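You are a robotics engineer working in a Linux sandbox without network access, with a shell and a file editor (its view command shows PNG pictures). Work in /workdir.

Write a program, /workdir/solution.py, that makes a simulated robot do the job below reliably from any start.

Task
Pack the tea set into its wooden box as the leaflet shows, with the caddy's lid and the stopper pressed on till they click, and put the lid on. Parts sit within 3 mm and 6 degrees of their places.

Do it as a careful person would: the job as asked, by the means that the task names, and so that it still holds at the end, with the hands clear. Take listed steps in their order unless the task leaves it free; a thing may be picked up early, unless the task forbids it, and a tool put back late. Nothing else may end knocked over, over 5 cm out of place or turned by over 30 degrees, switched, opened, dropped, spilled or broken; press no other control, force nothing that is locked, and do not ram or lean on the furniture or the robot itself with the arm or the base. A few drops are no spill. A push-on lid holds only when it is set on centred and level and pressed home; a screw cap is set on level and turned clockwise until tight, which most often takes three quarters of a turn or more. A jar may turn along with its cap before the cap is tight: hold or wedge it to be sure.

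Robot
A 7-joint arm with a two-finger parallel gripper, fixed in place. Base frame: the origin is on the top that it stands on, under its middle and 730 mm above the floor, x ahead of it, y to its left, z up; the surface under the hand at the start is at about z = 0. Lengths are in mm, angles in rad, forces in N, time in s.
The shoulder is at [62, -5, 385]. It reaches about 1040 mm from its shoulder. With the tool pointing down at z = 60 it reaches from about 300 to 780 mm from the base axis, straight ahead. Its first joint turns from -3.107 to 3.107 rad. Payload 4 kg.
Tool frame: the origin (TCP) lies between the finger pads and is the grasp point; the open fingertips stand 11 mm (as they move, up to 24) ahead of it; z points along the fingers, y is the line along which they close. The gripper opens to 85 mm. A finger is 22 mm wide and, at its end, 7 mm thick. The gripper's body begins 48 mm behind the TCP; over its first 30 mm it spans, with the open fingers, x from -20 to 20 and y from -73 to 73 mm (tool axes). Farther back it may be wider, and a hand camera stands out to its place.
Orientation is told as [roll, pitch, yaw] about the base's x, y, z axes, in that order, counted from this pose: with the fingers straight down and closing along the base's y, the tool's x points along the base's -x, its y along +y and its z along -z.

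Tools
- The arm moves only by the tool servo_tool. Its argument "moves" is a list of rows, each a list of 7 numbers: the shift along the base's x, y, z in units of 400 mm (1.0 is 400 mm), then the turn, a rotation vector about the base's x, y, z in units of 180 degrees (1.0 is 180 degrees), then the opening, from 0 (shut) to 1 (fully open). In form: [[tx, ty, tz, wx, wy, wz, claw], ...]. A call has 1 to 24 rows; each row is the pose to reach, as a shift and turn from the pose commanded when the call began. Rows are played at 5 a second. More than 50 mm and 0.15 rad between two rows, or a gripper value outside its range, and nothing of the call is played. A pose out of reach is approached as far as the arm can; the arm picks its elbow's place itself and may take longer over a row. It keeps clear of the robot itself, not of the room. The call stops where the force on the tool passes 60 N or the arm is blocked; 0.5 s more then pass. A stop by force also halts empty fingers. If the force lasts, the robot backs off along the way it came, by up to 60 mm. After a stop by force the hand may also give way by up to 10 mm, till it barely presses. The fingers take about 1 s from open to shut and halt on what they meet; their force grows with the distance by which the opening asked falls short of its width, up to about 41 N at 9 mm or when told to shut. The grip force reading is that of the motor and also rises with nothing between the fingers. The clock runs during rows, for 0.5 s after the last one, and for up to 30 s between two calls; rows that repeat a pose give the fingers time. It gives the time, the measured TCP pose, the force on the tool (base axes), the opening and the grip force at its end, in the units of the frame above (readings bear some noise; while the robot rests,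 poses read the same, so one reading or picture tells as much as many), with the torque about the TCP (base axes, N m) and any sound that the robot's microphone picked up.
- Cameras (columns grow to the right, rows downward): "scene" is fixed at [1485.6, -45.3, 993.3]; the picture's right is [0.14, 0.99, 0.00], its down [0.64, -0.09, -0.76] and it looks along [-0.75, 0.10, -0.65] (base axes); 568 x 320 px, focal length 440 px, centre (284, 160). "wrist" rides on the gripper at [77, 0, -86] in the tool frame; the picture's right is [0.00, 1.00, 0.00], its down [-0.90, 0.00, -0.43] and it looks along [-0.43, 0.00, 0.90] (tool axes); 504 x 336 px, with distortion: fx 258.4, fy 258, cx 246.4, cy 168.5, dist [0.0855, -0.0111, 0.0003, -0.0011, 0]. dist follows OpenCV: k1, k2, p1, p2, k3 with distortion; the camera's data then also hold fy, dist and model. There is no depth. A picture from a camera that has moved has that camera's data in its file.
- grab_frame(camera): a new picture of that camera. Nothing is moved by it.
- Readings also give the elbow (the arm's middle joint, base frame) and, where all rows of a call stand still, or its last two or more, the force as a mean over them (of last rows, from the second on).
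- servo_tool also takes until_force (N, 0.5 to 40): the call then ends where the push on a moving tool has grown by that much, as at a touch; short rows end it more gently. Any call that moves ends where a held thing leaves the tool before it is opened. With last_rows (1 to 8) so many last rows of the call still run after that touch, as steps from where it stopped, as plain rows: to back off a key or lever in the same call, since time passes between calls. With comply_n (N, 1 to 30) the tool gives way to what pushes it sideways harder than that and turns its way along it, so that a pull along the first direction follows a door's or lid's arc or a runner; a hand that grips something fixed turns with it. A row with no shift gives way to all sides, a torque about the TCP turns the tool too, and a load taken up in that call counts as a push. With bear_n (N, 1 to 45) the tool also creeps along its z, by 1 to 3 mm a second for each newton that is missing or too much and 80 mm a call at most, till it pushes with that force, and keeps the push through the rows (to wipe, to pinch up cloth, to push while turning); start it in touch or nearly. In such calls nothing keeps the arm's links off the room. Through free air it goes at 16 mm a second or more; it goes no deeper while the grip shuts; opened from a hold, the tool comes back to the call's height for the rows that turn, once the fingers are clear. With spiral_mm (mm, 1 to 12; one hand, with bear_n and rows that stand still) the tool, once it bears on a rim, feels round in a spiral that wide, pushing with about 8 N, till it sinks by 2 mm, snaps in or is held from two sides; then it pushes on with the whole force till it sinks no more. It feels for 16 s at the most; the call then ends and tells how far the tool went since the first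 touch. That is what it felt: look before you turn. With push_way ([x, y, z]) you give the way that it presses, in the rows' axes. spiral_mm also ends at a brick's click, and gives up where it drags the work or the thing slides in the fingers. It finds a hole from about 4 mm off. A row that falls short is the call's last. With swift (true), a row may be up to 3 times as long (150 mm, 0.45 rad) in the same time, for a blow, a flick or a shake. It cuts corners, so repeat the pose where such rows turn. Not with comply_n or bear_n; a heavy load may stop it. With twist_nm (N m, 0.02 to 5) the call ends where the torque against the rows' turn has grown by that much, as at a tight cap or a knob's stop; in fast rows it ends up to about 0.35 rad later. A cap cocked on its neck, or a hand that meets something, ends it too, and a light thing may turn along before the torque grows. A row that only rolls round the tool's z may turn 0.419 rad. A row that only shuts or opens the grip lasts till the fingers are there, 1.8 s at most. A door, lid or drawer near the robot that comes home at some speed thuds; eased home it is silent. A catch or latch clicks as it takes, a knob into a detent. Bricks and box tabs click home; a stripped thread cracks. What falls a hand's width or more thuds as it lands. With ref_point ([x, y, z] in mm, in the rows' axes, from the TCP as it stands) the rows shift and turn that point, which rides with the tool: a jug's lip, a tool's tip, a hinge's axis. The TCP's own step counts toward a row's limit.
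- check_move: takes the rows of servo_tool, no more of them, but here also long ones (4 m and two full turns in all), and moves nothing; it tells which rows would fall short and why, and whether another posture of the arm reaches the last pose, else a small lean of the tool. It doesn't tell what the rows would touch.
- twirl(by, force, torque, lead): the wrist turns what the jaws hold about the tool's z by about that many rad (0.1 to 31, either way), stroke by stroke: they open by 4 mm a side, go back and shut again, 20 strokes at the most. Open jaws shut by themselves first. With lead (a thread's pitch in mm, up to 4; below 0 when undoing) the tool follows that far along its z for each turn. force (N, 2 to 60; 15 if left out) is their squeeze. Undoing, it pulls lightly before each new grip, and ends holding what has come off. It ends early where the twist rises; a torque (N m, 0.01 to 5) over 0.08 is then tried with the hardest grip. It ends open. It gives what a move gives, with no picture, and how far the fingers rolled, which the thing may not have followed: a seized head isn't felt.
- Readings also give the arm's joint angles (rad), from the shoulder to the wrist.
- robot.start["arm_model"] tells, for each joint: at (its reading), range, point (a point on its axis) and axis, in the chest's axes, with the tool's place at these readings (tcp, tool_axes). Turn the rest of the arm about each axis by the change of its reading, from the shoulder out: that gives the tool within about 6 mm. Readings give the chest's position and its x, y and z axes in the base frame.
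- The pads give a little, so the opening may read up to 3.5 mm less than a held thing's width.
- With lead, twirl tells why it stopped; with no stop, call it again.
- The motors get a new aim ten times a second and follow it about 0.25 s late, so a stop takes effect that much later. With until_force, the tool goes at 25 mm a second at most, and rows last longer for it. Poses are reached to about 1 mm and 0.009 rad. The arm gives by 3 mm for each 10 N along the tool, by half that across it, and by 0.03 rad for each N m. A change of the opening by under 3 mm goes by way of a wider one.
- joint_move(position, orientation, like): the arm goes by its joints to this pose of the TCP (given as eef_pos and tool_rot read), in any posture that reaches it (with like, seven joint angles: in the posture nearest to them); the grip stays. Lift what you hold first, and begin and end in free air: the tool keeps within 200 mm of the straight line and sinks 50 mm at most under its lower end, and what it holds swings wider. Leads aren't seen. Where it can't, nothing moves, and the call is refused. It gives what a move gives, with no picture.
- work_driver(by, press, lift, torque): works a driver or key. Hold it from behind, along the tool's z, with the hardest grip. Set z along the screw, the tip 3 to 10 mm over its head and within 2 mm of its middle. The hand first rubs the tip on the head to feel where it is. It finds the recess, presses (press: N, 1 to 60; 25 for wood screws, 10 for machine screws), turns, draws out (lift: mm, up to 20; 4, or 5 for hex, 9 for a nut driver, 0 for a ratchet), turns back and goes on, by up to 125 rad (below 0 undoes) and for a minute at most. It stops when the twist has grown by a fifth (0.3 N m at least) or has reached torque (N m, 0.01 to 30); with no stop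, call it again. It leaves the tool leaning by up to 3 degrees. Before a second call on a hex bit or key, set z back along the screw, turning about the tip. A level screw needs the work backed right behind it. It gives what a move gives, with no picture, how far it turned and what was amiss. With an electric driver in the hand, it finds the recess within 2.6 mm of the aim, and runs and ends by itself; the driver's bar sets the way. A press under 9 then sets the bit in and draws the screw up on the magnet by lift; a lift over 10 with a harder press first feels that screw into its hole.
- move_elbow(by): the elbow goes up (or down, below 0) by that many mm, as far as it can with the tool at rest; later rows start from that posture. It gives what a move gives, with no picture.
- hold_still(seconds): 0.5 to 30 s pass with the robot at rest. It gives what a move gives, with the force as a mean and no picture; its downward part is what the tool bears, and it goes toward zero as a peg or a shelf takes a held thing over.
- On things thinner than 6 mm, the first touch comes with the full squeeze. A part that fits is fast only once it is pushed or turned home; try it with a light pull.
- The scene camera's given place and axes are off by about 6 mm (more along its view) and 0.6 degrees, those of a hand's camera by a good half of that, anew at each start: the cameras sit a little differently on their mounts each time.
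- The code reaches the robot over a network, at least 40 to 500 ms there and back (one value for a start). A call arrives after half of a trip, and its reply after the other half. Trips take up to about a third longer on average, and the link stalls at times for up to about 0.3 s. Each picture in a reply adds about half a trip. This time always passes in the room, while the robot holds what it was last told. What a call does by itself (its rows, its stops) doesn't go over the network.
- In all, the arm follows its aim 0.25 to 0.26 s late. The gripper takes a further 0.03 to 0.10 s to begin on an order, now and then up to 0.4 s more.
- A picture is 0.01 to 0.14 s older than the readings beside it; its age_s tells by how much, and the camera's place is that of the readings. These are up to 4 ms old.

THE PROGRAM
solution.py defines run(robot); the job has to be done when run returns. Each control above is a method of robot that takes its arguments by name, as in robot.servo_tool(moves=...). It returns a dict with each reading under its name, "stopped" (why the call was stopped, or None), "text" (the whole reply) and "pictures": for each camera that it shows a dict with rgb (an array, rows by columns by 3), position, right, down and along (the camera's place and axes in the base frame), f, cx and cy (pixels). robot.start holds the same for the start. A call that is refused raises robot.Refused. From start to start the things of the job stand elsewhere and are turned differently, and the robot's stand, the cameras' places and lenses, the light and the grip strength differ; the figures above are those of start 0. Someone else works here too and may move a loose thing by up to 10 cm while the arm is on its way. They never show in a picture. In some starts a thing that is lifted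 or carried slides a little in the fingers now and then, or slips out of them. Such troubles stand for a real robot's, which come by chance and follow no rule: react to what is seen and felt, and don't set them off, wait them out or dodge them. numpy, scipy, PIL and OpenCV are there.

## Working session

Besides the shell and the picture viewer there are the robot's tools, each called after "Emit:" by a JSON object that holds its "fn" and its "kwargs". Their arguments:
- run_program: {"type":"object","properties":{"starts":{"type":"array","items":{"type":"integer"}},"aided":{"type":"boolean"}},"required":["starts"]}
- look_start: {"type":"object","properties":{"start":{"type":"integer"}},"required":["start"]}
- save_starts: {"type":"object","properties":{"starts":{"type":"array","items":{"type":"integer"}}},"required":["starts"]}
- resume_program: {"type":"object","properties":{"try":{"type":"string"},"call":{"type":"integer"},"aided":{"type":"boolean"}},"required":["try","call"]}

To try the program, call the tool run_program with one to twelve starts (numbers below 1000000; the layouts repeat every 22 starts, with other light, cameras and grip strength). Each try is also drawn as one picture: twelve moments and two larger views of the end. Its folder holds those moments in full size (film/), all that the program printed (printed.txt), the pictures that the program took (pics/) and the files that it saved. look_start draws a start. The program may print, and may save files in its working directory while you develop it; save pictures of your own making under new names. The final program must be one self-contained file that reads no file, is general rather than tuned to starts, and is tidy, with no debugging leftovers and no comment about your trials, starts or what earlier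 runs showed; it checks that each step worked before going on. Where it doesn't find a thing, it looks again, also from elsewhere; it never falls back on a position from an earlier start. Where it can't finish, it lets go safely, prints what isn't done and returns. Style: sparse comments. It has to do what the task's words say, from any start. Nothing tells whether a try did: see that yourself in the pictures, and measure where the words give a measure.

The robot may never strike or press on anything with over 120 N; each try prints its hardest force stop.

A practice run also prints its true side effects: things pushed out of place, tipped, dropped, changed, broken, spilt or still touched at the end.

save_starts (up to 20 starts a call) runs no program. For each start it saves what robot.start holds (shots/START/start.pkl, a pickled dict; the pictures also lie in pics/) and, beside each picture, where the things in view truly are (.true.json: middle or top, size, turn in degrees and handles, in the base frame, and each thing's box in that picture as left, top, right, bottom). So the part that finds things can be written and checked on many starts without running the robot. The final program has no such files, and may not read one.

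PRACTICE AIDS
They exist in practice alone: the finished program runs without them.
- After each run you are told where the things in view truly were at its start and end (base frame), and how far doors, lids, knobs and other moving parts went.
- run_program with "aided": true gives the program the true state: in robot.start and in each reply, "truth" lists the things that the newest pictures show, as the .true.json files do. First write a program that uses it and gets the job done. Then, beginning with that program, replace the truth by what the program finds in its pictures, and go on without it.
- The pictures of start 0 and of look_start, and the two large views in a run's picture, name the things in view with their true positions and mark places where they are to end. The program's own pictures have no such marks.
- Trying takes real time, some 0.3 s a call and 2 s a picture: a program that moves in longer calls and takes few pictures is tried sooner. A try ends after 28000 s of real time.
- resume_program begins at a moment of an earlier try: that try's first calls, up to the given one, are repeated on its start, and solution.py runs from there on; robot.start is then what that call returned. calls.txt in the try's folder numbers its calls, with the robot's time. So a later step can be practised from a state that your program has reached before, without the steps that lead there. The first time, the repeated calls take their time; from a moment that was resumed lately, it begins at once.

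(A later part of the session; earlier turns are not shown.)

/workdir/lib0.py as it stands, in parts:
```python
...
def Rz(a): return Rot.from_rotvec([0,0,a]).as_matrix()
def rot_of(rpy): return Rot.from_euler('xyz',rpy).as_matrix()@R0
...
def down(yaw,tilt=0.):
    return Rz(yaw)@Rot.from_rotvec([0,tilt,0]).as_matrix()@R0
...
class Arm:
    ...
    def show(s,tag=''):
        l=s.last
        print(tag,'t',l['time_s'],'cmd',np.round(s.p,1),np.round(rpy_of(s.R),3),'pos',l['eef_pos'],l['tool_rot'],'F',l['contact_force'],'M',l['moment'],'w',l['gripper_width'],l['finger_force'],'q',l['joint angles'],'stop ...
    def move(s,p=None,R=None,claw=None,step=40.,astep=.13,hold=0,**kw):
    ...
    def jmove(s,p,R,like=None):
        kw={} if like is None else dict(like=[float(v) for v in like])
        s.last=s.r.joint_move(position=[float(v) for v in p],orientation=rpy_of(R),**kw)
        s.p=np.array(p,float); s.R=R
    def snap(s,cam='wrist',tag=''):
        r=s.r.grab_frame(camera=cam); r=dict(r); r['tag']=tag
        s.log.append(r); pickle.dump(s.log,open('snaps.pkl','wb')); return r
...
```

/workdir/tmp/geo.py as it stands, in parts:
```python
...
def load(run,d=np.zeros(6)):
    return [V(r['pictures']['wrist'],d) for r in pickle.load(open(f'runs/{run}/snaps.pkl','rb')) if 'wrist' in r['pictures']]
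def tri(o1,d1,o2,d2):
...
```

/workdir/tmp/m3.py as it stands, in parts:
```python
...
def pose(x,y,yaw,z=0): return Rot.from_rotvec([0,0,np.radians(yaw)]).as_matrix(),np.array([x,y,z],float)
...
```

View /workdir/tmp/m.png

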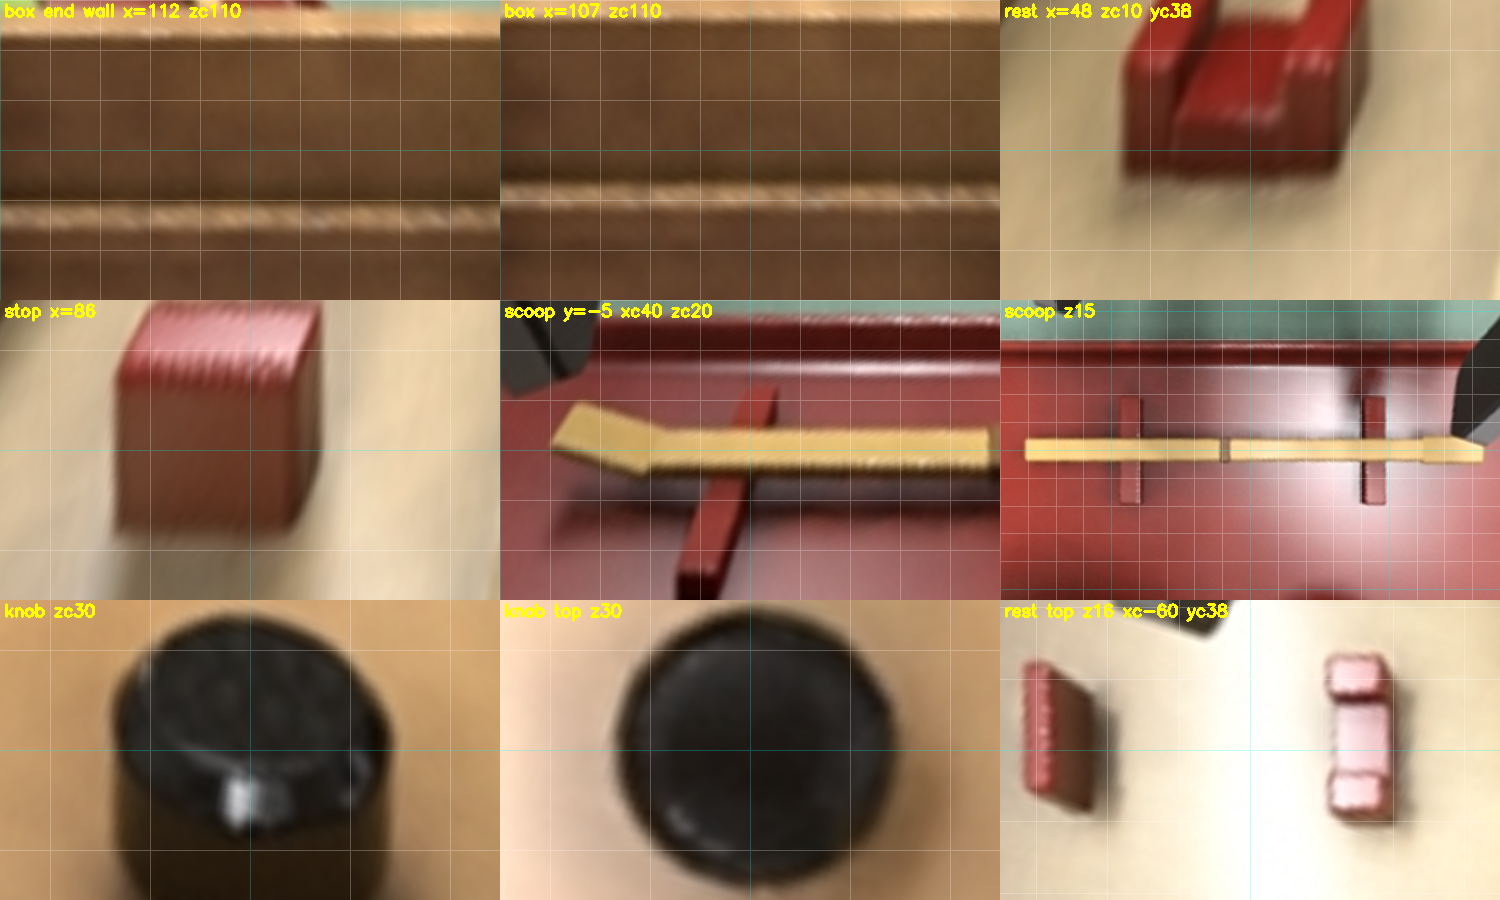

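```bash
cd /workdir
cat > solution.py <<'E'
import sys; sys.path.insert(0,'/workdir')
from lib0 import *
np.set_printoptions(precision=2,suppress=True)
M=Rot.from_euler('xyz',[-25.5,0,90],degrees=True).as_matrix(); T=np.array([76.8,0,-86.5])
def run(robot):
    a=Arm(robot); rad=np.radians
    def rep(tag,pic=True):
        l=a.last; s=f"{tag:10s} t{l['time_s']} eef-cmd {np.array(l['eef_pos'])-a.p} rot {1000*Rot.from_matrix(rot_of(l['tool_rot'])@a.R.T).as_rotvec()}"
        if pic:
            p=a.snap()['pictures']['wrist']; R=np.array([p['right'],p['down'],p['along']]).T@M.T; o=p['position']-R@T
            s+=f" | cam-cmd {o-a.p} rot {1000*Rot.from_matrix(R@a.R.T).as_rotvec()}"
        print(s,l['contact_force'],l['stopped'])
    rep('start')
    a.move([560,100,300],down(1.6)); rep('mv',0)
    a.move([560,220,200],down(3.3,.5)); rep('mv')
    a.move(); rep('still'); a.move(hold=4); rep('still')
    for d in ([.3,0,0],[.3,0,0],[1,0,0],[-1,0,0],[0,.5,0],[0,.5,0],[0,-1,0],[0,0,-1],[0,0,-30],[0,30,0],[0,-30,0]):
        a.move(a.p+d,hold=2); rep(str(d))
    a.move([540,220,60],claw=0,hold=3); rep('low')
    a.move([540,220,10],until_force=4); print(a.last['text']); rep('touch')
    a.move(hold=3); rep('still',0)
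    a.move(a.p+[0,0,10],hold=2); rep('up10')
    a.move(a.p+[0,0,-15],step=1.5,until_force=3); rep('touch2',0); print(a.last['eef_pos'])
    a.move(a.p+[0,0,10],hold=2); rep('up10',0)
    a.move(a.p+[0,0,-15],step=3,hold=2); rep('press',0); print(a.last['text'])
    a.move(a.p+[0,0,100],hold=2); rep('up'); a.snap('scene')
    print(robot.check_move(moves=[[.2,0,0,0,0,0,1],[1,0,0,0,0,0,1],[2,0,0,0,0,0,1]]))
    print(robot.check_move(moves=[[0,0,0,0,0,.5,1],[0,0,0,0,0,1,1],[0,0,0,0,0,1.5,1]]))
    print(robot.check_move(moves=[[0,0,0.1,0,0,0,1]]))
E
```

```text
(no output)
```

Emit:
{"fn": "run_program", "kwargs": {"starts": [0], "aided": true}}

```text
start 0: the program ran to its end; ended at 41 s after 46 calls; force stops 0; side effects: none; picture: runs/007_start0/film.png
truly, at the start (base frame, mm): wooden tea set box middle [388.0, 100.0, 67.0], turned -60.0 degrees; black lacquer caddy middle [578.0, -80.0, 25.0], turned 135.0 degrees; blue and white napkin tube middle [607.0, 173.0, 26.0], turned -136.0 degrees; pale inner tray middle [275.0, 420.0, 17.0], turned 130.0 degrees; green sweets gourd middle [696.0, -45.0, 36.0], turned -116.0 degrees; brown whisk tube middle [734.0, -238.0, 29.0], turned -55.0 degrees; travel tea bowl middle [656.0, -136.0, 35.0], turned 135.0 degrees; small bamboo whisk middle [767.0, -9.0, 47.0], turned -46.0 degrees; bamboo tea scoop middle [539.0, -161.0, 17.0], turned 135.0 degrees; wooden box lid middle [131.0, 298.0, 21.0], turned 130.0 degrees; yellow incense case middle [501.0, 291.0, 9.0], turned -38.0 degrees; black caddy lid middle [682.0, 62.0, 14.0], turned 75.0 degrees; straw stopper middle [772.0, 76.0, 13.0], turned 152.0 degrees; red utensil tray middle [631.0, -69.0, 7.0], turned 135.0 degrees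; tea set leaflet middle [334.0, -286.0, 133.0], turned 126.0 degrees
truly, at the end (base frame, mm): wooden tea set box middle [388.0, 100.0, 67.0], turned -60.0 degrees; black lacquer caddy middle [578.0, -80.0, 25.0], turned 135.0 degrees; blue and white napkin tube middle [607.0, 173.0, 26.0], turned -136.0 degrees; pale inner tray middle [275.0, 420.0, 17.0], turned 130.0 degrees; green sweets gourd middle [696.0, -45.0, 36.0], turned -116.0 degrees; brown whisk tube middle [734.0, -238.0, 29.0], turned -55.0 degrees; travel tea bowl middle [656.0, -136.0, 35.0], turned 135.0 degrees; small bamboo whisk middle [767.0, -9.0, 47.0], turned -46.0 degrees; bamboo tea scoop middle [539.0, -161.0, 17.0], turned 135.0 degrees; wooden box lid middle [131.0, 298.0, 21.0], turned 130.0 degrees; yellow incense case middle [501.0, 291.0, 9.0], turned -38.0 degrees; black caddy lid middle [682.0, 62.0, 14.0], turned 75.0 degrees; straw stopper middle [772.0, 76.0, 13.0], turned 152.0 degrees; red utensil tray middle [631.0, -69.0, 7.0], turned 135.0 degrees; red lid tray middle [198.0, 355.0, 7.0], turned 130.0 degrees; black sweets tray middle [617.0, 2.0, -193.0], turned 135.0 degrees
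, 220.0, 14.0], 'yaw': 135.0, 'tilt': 0, 'foot_top_z': [-200.0, -186.0]}], 'pictures': {}}
{'stopped': None, 'text': 'every row is in reach', 'every row is in reach': '', 'truth': [{'name': 'wooden tea set box', 'centre': [388.0, 100.0, 67.0], 'size': [240.0, 170.0, 134.0], 'yaw': -60.0, 'tilt': 0, 'foot_top_z': [0.0, 134.0]}, {'name': 'black lacquer caddy', 'centre': [578.0, -80.0, 25.0], 'size': [52.0, 52.0, 42.0], 'yaw': 135.0, 'tilt': 0, 'foot_top_z': [4.0, 46.0]}, {'name': 'blue and white napkin tube', 'centre': [607.0, 173.0, 26.0], 'size': [30.0, 30.0, 52.0], 'yaw': -136.0, 'tilt': 0, 'foot_top_z': [0.0, 52.0]}, {'name': 'pale inner tray', 'centre': [275.0, 420.0, 17.0], 'size': [222.0, 152.0, 25.0], 'yaw': 130.0, 'tilt': 0, 'foot_top_z': [4.0, 29.0]}, {'name': 'green sweets gourd', 'centre': [696.0, -45.0, 36.0], 'size': [45.0, 45.0, 63.0], 'yaw': -116.0, 'tilt': 0, 'foot_top_z': [4.0, 67.0]}, {'name': 'brown whisk tube', 'centre': [734.0, -238.0, 29.0], 'size': [42.0, 42.0, 58.0], 'yaw': -55.0, 'tilt': 0, 'foot_top_z': [0.0, 58.0]}, {'name': 'travel tea bowl', 'centre': [656.0, -136.0, 35.0], 'size': [102.0, 99.0, 62.0], 'yaw': 135.0, 'tilt': 0, 'foot_top_z': [4.0, 66.0]}, {'name': 'small bamboo whisk', 'centre': [767.0, -9.0, 47.0], 'size': [33.0, 33.0, 85.0], 'yaw': -46.0, 'tilt': 0, 'foot_top_z': [4.0, 89.0]}, {'name': 'bamboo tea scoop', 'centre': [539.0, -161.0, 17.0], 'size': [163.0, 10.0, 9.0], 'yaw': 135.0, 'tilt': 0, 'foot_top_z': [12.0, 21.0]}, {'name': 'wooden box lid', 'centre': [131.0, 298.0, 21.0], 'size': [240.0, 170.0, 33.0], 'yaw': 130.0, 'tilt': 0, 'foot_top_z': [4.0, 37.0]}, {'name': 'yellow incense case', 'centre': [501.0, 291.0, 9.0], 'size': [40.0, 40.0, 17.0], 'yaw': -38.0, 'tilt': 0, 'foot_top_z': [0.0, 17.0]}, {'name': 'black caddy lid',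 'centre': [682.0, 62.0, 14.0], 'size': [53.0, 53.0, 20.0], 'yaw': 75.0, 'tilt': 0, 'foot_top_z': [4.0, 25.0]}, {'name': 'straw stopper', 'centre': [772.0, 76.0, 13.0], 'size': [19.0, 19.0, 25.0], 'yaw': 152.0, 'tilt': 0, 'foot_top_z': [0.0, 25.0]}, {'name': 'red utensil tray', 'centre': [631.0, -69.0, 7.0], 'size': [280.0, 340.0, 14.0], 'yaw': 135.0, 'tilt': 0, 'foot_top_z': [0.0, 14.0]}, {'name': 'red lid tray', 'centre': [198.0, 355.0, 7.0], 'size': [280.0, 380.0, 14.0], 'yaw': 130.0, 'tilt': 0, 'foot_top_z': [0.0, 14.0]}, {'name': 'black sweets tray', 'centre': [617.0, 2.0, -193.0], 'size': [120.0, 220.0, 14.0], 'yaw': 135.0, 'tilt': 0, 'foot_top_z': [-200.0, -186.0]}], 'pictures': {}}
```

```bash
cd /workdir; cat $(ls -d runs/* | tail -1)/printed.txt | grep -v -e chest -e elbow | cut -c1-600 | head -24
```

```text
start      t0.0 eef-cmd [0. 0. 0.] rot [0. 0. 0.] | cam-cmd [-0.65 -0.04 -0.14] rot [2.72 0.55 0.3 ] [0.2, 0.3, -0.2] None
mv         t3.4 eef-cmd [ 1.2 -1.3 -0.6] rot [-0.09  3.   -0.  ] [-0.1, 0.2, 0.1] None
mv         t7.0 eef-cmd [ 0.2  0.8 -0.5] rot [-0.47  2.96 -0.81] | cam-cmd [-0.32  0.55 -0.47] rot [ 2.63  2.7  -1.73] [-0.2, -0.9, 0.1] None
still      t7.9 eef-cmd [ 0.3  0.7 -0.2] rot [ 1.27  3.24 -3.86] | cam-cmd [-0.31  0.54 -0.28] rot [ 3.2   2.65 -2.62] [0.1, -0.7, 0.9] None
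still      t9.9 eef-cmd [ 0.2  0.6 -0.3] rot [ 1.27  3.24 -3.86] | cam-cmd [-0.32  0.54 -0.28] rot [ 3.15  2.7  -2.62] [-0.3, 0.2, 0.7] None
[0.3, 0, 0] t11.3 eef-cmd [-0.1  0.6 -0.3] rot [ 1.27  3.24 -3.86] | cam-cmd [-0.62  0.52 -0.27] rot [ 3.09  2.75 -2.57] [0.3, 0.0, -0.3] None
[0.3, 0, 0] t12.7 eef-cmd [0.7 0.5 0.9] rot [ 1.27  3.24 -3.86] | cam-cmd [0.3  0.53 0.92] rot [ 3.17  2.51 -2.67] [0.2, 0.0, -0.9] None
[1, 0, 0]  t14.1 eef-cmd [ 0.6  0.4 -0.4] rot [ 1.27  3.24 -3.86] | cam-cmd [ 0.2   0.44 -0.28] rot [ 3.21  2.6  -2.77] [0.0, -0.4, -0.2] None
[-1, 0, 0] t15.5 eef-cmd [ 0.8  0.4 -0.2] rot [ 1.27  3.24 -3.86] | cam-cmd [ 0.43  0.24 -0.29] rot [ 3.2   2.2  -2.77] [0.3, 0.0, 0.5] None
[0, 0.5, 0] t16.9 eef-cmd [-0.3  0.2  0. ] rot [ 1.27  3.24 -3.86] | cam-cmd [-0.51  0.05 -0.18] rot [ 3.26  2.6  -2.57] [-0.2, 0.3, -0.8] None
[0, 0.5, 0] t18.3 eef-cmd [-0.1  0.7 -0.3] rot [ 1.27  3.24 -3.86] | cam-cmd [-0.3   0.74 -0.48] rot [ 3.22  2.55 -2.82] [-0.4, 0.4, -1.0] None
[0, -1, 0] t19.7 eef-cmd [-0.4  0.4 -0.4] rot [ 1.27  3.24 -3.86] | cam-cmd [-0.66  0.35 -0.39] rot [ 3.3   2.16 -2.77] [-0.4, -0.1, 0.0] None
[0, 0, -1] t21.1 eef-cmd [-0.5 -0.6 -0.5] rot [ 1.27  3.24 -3.86] | cam-cmd [-1.03 -0.4  -0.27] rot [ 2.88  2.88 -2.58] [0.8, 1.2, 0.0] None
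[0, 0, -30] t22.5 eef-cmd [ 0.7 -1.3 -0.4] rot [ 1.27  3.24 -3.86] | cam-cmd [ 0.51 -1.44 -0.18] rot [ 3.42  2.47 -2.81] [0.1, -0.3, 1.1] None
[0, 30, 0] t23.9 eef-cmd [ 0.6 -2.5  0.6] rot [ 1.27  3.24 -3.86] | cam-cmd [ 0.18 -2.57  0.62] rot [ 3.02  2.64 -3.29] [-0.2, -0.8, 0.2] None
[0, -30, 0] t25.4 eef-cmd [ 0.2 -2.5  0.5] rot [ 1.27  3.24 -3.86] | cam-cmd [ 0.02 -2.64  0.71] rot [ 3.39  2.31 -2.76] [-0.2, -0.7, -0.8] None
low        t27.4 eef-cmd [-0.4 -0.9  0.4] rot [-0.62  3.95 -4.81] | cam-cmd [-0.53 -0.75  0.16] rot [ 1.28  3.66 -3.48] [-0.5, 0.1, -0.2] None
time_s: 29.9
eef_pos: [540.6, 219.8, 26.4]
tool_rot: [0.0, 0.496, -2.986]
contact_force: [-0.8, 0.0, 0.0]
moment: [0.03, 0.03, 0.02]
gripper_width: 0.5
finger_force: 33.1
```

```bash
cd /workdir; cat $(ls -d runs/* | tail -1)/printed.txt | grep -v -e chest -e elbow | sed "s/'truth'.*//" | cut -c1-700 | tail -n +25; python3 - <<'E'
import pickle,cv2
L=pickle.load(open('runs/007_start0/snaps.pkl','rb'))
im=L[-1]['pictures']['scene']['rgb']
cv2.imwrite('tmp/m.png',cv2.resize(im[0:220,200:450],None,fx=4,fy=4,interpolation=cv2.INTER_CUBIC)[...,::-1])
E
```

```text
joint angles: [0.813, 1.04, 0.398, 2.04, 0.283, -0.361, -0.813]
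joints allow a turn about the tool's z of: [4.887, -5.585]
stopped in row 2: the force on the tool changed by as much as was asked; the commanded pose now lies on the row's line, as far along as the tool got
touch      t29.9 eef-cmd [0. 0. 0.] rot [0. 0. 0.] | cam-cmd [-0.16 -0.27 -0.13] rot [ 1.78  0.   -0.67] [-0.8, 0.0, 0.0] stopped in row 2: the force on the tool changed by as much as was asked; the commanded pose now lies on the row's line, as far along as the tool got
still      t31.6 eef-cmd [ 0.1 -0.2  0. ] rot [-0.  0. -2.] [-0.5, 0.6, -0.4] None
up10       t32.8 eef-cmd [-0.4 -0.6 -0.7] rot [-0.  0. -2.] | cam-cmd [-0.43 -0.44 -0.74] rot [ 1.96 -0.29 -0.92] [0.8, 0.3, 0.0] None
touch2     t35.4 eef-cmd [0. 0. 0.] rot [0. 0. 0.] [-0.3, -0.6, -0.2] stopped in row 9: the force on the tool changed by as much as was asked; the commanded pose now lies on the row's line, as far along as the tool got
[540.2, 218.9, 26.5]
up10       t36.6 eef-cmd [ 0.2  0.5 -0.9] rot [ 0.15 -0.99  0.  ] [0.6, -0.3, -0.1] None
press      t38.6 eef-cmd [-0.3  0.8  4.5] rot [-1.58 -1.26 -0.95] [-3.5, -1.8, 14.0] None
time_s: 38.6
eef_pos: [539.9, 219.7, 26.0]
tool_rot: [0.002, 0.497, -2.988]
contact_force: [-3.5, -1.8, 14.0]
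mean force: [-4.35, -2.94, 13.3]
moment: [-0.07, 0.09, 0.0]
gripper_width: 0.5
finger_force: 33.3
joint angles: [0.815, 1.04, 0.396, 2.042, 0.267, -0.363, -0.803]
joints allow a turn about the tool's z of: [4.887, -5.585]
up         t40.3 eef-cmd [ 0.8  2.  -4.2] rot [ 1.33 -2.83  2.48] | cam-cmd [ 0.39  2.06 -4.3 ] rot [ 3.18 -2.16  2.43] [0.0, 0.0, 0.6] None
{'stopped': None, 'text': 'would fall short: row 2, 3 (row 2: joint 4 at its end (1 is at the shoulder); short by 23.0 mm and 0.0 rad; no clear posture reaches the last pose from here)', 'would fall short': 'row 2, 3 (row 2: joint 4 at its end (1 is at the shoulder); short by 23.0 mm and 0.0 rad; no clear posture reaches the last pose from here)', 
{'stopped': None, 'text': 'every row is in reach', 'every row is in reach': '', 
{'stopped': None, 'text': 'every row is in reach', 'every row is in reach': '', 
```

View /workdir/tmp/m.png

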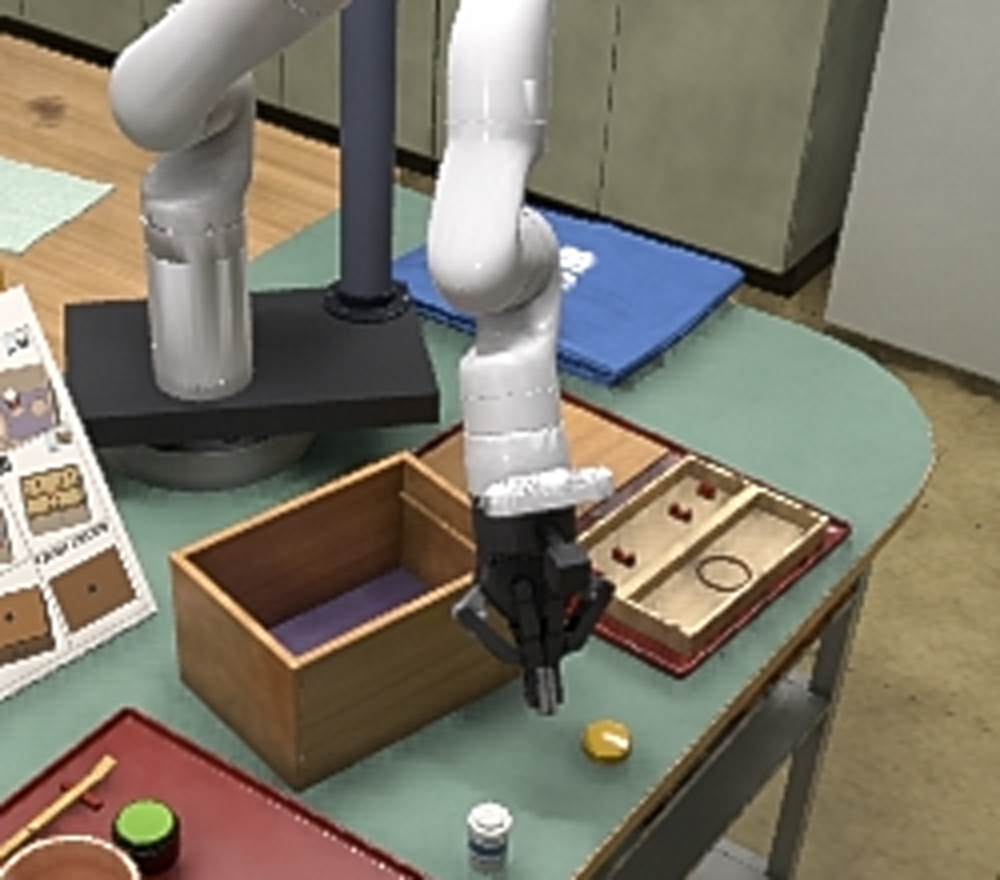

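```bash
cd /workdir; cat > solution.py <<'E'
import sys; sys.path.insert(0,'/workdir')
from lib0 import *
np.set_printoptions(precision=1,suppress=True,floatmode='fixed')
def run(robot):
    a=Arm(robot)
    def e(): return np.array(a.last['eef_pos'])-a.p
    def er(): return 1000*Rot.from_matrix(rot_of(a.last['tool_rot'])@a.R.T).as_rotvec()
    a.move([500,100,330],down(1.6)); a.move([450,150,300],down(3.3,.5),hold=4)
    for d,st in (([0,0,-60],40),([0,0,60],40),([0,0,-60],10),([0,0,60],10),([0,0,-60],3),([0,0,60],40),([80,0,0],40),([-80,0,0],10),([0,80,0],40),([0,-80,0],10)):
        a.move(a.p+d,step=st); s=f'{d} {st}: {e()} r{er()}'
        for k in range(3):
            a.move(hold=2*k); s+=f' {e()}'
        print(s,f'r{er()}')
    print('small steps')
    for ax in range(3):
        for sg in (1,-1):
            s=''
            for k in range(7):
                d=np.zeros(3); d[ax]=.3*sg; a.move(a.p+d); s+=f' {e()}'
            print(ax,sg,s)
    print('descent')
    s=''
    for k in range(20):
        a.move(a.p+[0,0,-2]); s+=f' {e()}'
    print(s)
    s=''
    for k in range(8):
        a.move(a.p+[0,0,-6],step=2,until_force=5); s+=f' {e()}'
    print(s)
    s=''
    for k in range(8):
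        a.move(R=Rz(.003)@a.R); s+=f' {er()}'
    print(s)
E
```

```text
(no output)
```

Emit:
{"fn": "run_program", "kwargs": {"starts": [1]}}

```text
start 1: the program ran to its end; ended at 156 s after 120 calls; force stops 0; side effects: none; picture: runs/008_start1/film.png
truly, at the start (base frame, mm): wooden tea set box middle [392.0, 115.0, 67.0], turned 130.0 degrees; black lacquer caddy middle [613.0, -44.0, 25.0], turned 135.0 degrees; blue and white napkin tube middle [758.0, 161.0, 26.0], turned -131.0 degrees; pale inner tray middle [295.0, 454.0, 17.0], turned 132.0 degrees; green sweets gourd middle [485.0, 361.0, 32.0], turned 39.0 degrees; brown whisk tube middle [631.0, 86.0, 33.0], turned 110.0 degrees; travel tea bowl middle [831.0, -102.0, 33.0], turned -141.0 degrees; small bamboo whisk middle [692.0, -67.0, 47.0], turned 65.0 degrees; bamboo tea scoop middle [574.0, -126.0, 17.0], turned 135.0 degrees; wooden box lid middle [156.0, 328.0, 21.0], turned 132.0 degrees; yellow incense case middle [574.0, 183.0, 9.0], turned 124.0 degrees; black caddy lid middle [563.0, 5.0, 14.0], turned 135.0 degrees; straw stopper middle [701.0, 132.0, 13.0], turned 141.0 degrees; red lid tray middle [221.0, 387.0, 7.0], turned 132.0 degrees
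truly, at the end (base frame, mm): wooden tea set box middle [392.0, 115.0, 67.0], turned 130.0 degrees; black lacquer caddy middle [613.0, -44.0, 25.0], turned 135.0 degrees; blue and white napkin tube middle [758.0, 161.0, 26.0], turned -131.0 degrees; pale inner tray middle [295.0, 454.0, 17.0], turned 132.0 degrees; green sweets gourd middle [485.0, 361.0, 32.0], turned 39.0 degrees; brown whisk tube middle [631.0, 86.0, 33.0], turned 110.0 degrees; travel tea bowl middle [831.0, -102.0, 33.0], turned -141.0 degrees; small bamboo whisk middle [692.0, -67.0, 47.0], turned 65.0 degrees; bamboo tea scoop middle [574.0, -126.0, 17.0], turned 135.0 degrees; wooden box lid middle [156.0, 328.0, 21.0], turned 132.0 degrees; yellow incense case middle [574.0, 183.0, 9.0], turned 124.0 degrees; black caddy lid middle [563.0, 5.0, 14.0], turned 135.0 degrees; straw stopper middle [701.0, 132.0, 13.0], turned 141.0 degrees; red utensil tray middle [666.0, -34.0, 7.0], turned 135.0 degrees; tea set leaflet middle [380.0, -245.0, 133.0], turned 143.0 degrees; red lid tray middle [221.0, 387.0, 7.0], turned 132.0 degrees
] [ 38.8 -22.7  32.6] [ 38.8 -22.7  32.7] [ 38.8 -22.7  32.7] r[  442.9   390.3 -1944.9]
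[0, 0, 60] 40: [ 40.4 -23.6  32.3] r[  443.8   391.1 -1944.7] [ 40.4 -23.5  32.3] [ 40.4 -23.5  32.2] [ 40.4 -23.5  32.2] r[  442.9   390.3 -1944.9]
[80, 0, 0] 40: [-38.6 -22.7  32.3] r[  447.3   379.9 -1944.2] [-38.6 -22.8  32.3] [-38.6 -22.8  32.3] [-38.6 -22.8  32.3] r[  449.1   381.5 -1943.8]
[-80, 0, 0] 10: [-37.1 -24.4  33.8] r[  450.6   379.7 -1943.3] [-36.9 -24.2  33.5] [-36.9 -24.2  33.6] [-36.9 -24.2  33.6] r[  445.8   381.7 -1944.7]
[0, 80, 0] 40: [-38.9 -25.2  30.9] r[  445.2   380.7 -1945.9] [-39.2 -25.6  30.6] [-39.2 -25.6  30.7] [-39.2 -25.6  30.7] r[  449.6   384.7 -1944.9]
[0, -80, 0] 10: [-36.3 -23.4  32.1] r[  448.1   386.4 -1945.4] [-36.1 -23.1  32.3] [-36.1 -23.1  32.2] [-36.1 -23.1  32.2] r[  449.6   384.7 -1944.9]
small steps
0 1  [-35.3 -23.5  32.2] [-35.6 -23.3  33.0] [-35.9 -23.3  33.0] [-35.2 -23.9  32.9] [-35.6 -23.8  32.8] [-35.6 -22.8  33.1] [-35.9 -22.9  33.1]
0 -1  [-35.5 -22.8  31.8] [-35.2 -22.8  31.9] [-36.2 -22.5  31.8] [-35.9 -22.5  31.8] [-35.6 -23.5  31.9] [-35.3 -23.5  31.8] [-36.4 -23.9  31.7]
1 1  [-36.3 -24.2  31.7] [-34.9 -24.2  32.6] [-35.7 -22.8  32.7] [-35.7 -23.2  32.8] [-35.5 -22.7  32.8] [-35.5 -23.1  32.8] [-35.0 -22.5  32.8]
1 -1  [-35.1 -22.2  32.8] [-35.6 -22.7  32.7] [-35.9 -23.4  32.7] [-35.1 -23.4  32.5] [-35.1 -23.1  32.5] [-35.1 -22.8  32.5] [-35.1 -22.5  32.5]
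2 1  [-34.9 -22.4  33.2] [-34.9 -22.4  32.8] [-35.9 -21.9  33.7] [-35.9 -22.0  33.2] [-35.9 -22.0  33.0] [-35.9 -22.0  32.7] [-34.8 -22.6  33.4]
2 -1  [-34.9 -22.6  33.7] [-34.8 -22.6  33.9] [-35.1 -22.2  33.2] [-34.9 -22.4  32.4] [-34.9 -22.4  32.8] [-34.9 -22.4  33.1] [-34.9 -22.4  32.3]
descent
 [-35.0 -22.1  33.3] [-35.2 -23.3  33.1] [-36.2 -23.1  32.8] [-36.0 -22.9  32.8] [-35.1 -23.2  32.5] [-35.1 -22.2  33.5] [-35.1 -22.3  33.4] [-35.1 -22.3  33.4] [-35.3 -23.2  33.0] [-35.5 -23.0  32.6] [-35.5 -23.1  32.7] [-35.5 -23.0  33.6] [-35.7 -24.0  32.9] [-35.4 -23.3  32.7] [-35.6 -23.4  33.6] [-35.3 -23.3  33.8] [-36.3 -23.0  34.1] [-36.1 -23.0  33.5] [-35.9 -22.9  34.1] [-35.2 -24.1  33.4]
 [-35.2 -23.2  33.6] [-35.4 -22.9  32.7] [-35.1 -22.8  32.0] [-35.9 -22.7  32.9] [-35.0 -22.9  31.7] [-34.7 -23.1  32.6] [-35.4 -23.3  32.4] [-36.5 -22.8  32.6]
 [  449.3   385.5 -1947.8] [  448.9   386.4 -1950.7] [  446.4   388.5 -1945.9] [  446.0   389.4 -1948.8] [  441.7   393.4 -1943.5] [  442.9   392.5 -1945.9] [  442.5   393.4 -1948.8] [  437.4   394.3 -1941.4]
```

```bash
cd /workdir; cat $(ls -d runs/* | tail -1)/printed.txt | head -11
```

```text
[0, 0, -60] 40: [ 41.1 -22.0  32.8] r[  440.4   389.6 -1945.6] [ 41.0 -22.0  32.8] [ 41.0 -22.0  32.9] [ 41.0 -22.0  32.9] r[  442.2   391.2 -1945.2]
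[0, 0, 60] 40: [ 39.4 -22.3  34.3] r[  443.0   392.0 -1945.0] [ 39.4 -22.4  33.9] [ 39.4 -22.4  33.9] [ 39.4 -22.4  33.9] r[  442.2   391.2 -1945.2]
[0, 0, -60] 10: [ 38.9 -20.1  32.6] r[  440.4   389.6 -1945.6] [ 39.1 -19.9  32.8] [ 39.1 -20.0  32.8] [ 39.1 -20.0  32.9] r[  442.2   391.2 -1945.2]
[0, 0, 60] 10: [ 38.7 -22.1  32.6] r[  443.8   391.1 -1944.7] [ 38.8 -22.4  31.8] [ 38.8 -22.4  31.9] [ 38.8 -22.4  31.9] r[  442.2   391.2 -1945.2]
[0, 0, -60] 3: [ 38.7 -22.8  32.5] r[  441.2   388.8 -1945.3] [ 38.8 -22.7  32.6] [ 38.8 -22.7  32.7] [ 38.8 -22.7  32.7] r[  442.9   390.3 -1944.9]
[0, 0, 60] 40: [ 40.4 -23.6  32.3] r[  443.8   391.1 -1944.7] [ 40.4 -23.5  32.3] [ 40.4 -23.5  32.2] [ 40.4 -23.5  32.2] r[  442.9   390.3 -1944.9]
[80, 0, 0] 40: [-38.6 -22.7  32.3] r[  447.3   379.9 -1944.2] [-38.6 -22.8  32.3] [-38.6 -22.8  32.3] [-38.6 -22.8  32.3] r[  449.1   381.5 -1943.8]
[-80, 0, 0] 10: [-37.1 -24.4  33.8] r[  450.6   379.7 -1943.3] [-36.9 -24.2  33.5] [-36.9 -24.2  33.6] [-36.9 -24.2  33.6] r[  445.8   381.7 -1944.7]
[0, 80, 0] 40: [-38.9 -25.2  30.9] r[  445.2   380.7 -1945.9] [-39.2 -25.6  30.6] [-39.2 -25.6  30.7] [-39.2 -25.6  30.7] r[  449.6   384.7 -1944.9]
[0, -80, 0] 10: [-36.3 -23.4  32.1] r[  448.1   386.4 -1945.4] [-36.1 -23.1  32.3] [-36.1 -23.1  32.2] [-36.1 -23.1  32.2] r[  449.6   384.7 -1944.9]
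small steps
```

```bash
cd /workdir
python3 - <<'E'
import json
for s in range(22):
    seen=set()
    for c in('scene','wrist'):
        for t in json.load(open(f'shots/{s}/pics/000_{c}.true.json'))['things']:
            if t['name'] not in seen and (t['tilt'] or t['foot_top_z'][0] not in (0,4,12)): print(s,t)
            seen.add(t['name'])
import pickle,cv2,numpy as np
ims=[pickle.load(open(f'shots/{s}/start.pkl','rb'))['pictures']['scene']['rgb'] for s in range(12,24)]
cv2.imwrite('tmp/m.png',np.vstack([np.hstack(ims[i:i+3]) for i in range(0,12,3)])[...,::-1])
E
```

```text
1 {'name': 'travel tea bowl', 'centre': [831.0, -102.0, 33.0], 'size': [102.0, 99.0, 62.0], 'yaw': -141.0, 'tilt': 6, 'foot_top_z': [-3.0, 69.0], 'box': [205, 256, 249, 302]}
1 {'name': 'straw stopper', 'centre': [701.0, 132.0, 13.0], 'size': [19.0, 19.0, 25.0], 'yaw': 141.0, 'tilt': 90, 'foot_top_z': [0.0, 27.0], 'box': [298, 212, 307, 219]}
3 {'name': 'straw stopper', 'centre': [383.0, -43.0, 13.0], 'size': [19.0, 19.0, 25.0], 'yaw': 41.0, 'tilt': 90, 'foot_top_z': [2.0, 25.0], 'box': [225, 198, 233, 207]}
14 {'name': 'straw stopper', 'centre': [609.0, 229.0, 13.0], 'size': [19.0, 19.0, 25.0], 'yaw': -121.0, 'tilt': 180, 'foot_top_z': [0.0, 25.0], 'box': [297, 198, 303, 205]}
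15 {'name': 'straw stopper', 'centre': [648.0, 130.0, 13.0], 'size': [19.0, 19.0, 25.0], 'yaw': 171.0, 'tilt': 180, 'foot_top_z': [0.0, 25.0], 'box': [307, 186, 313, 193]}
```

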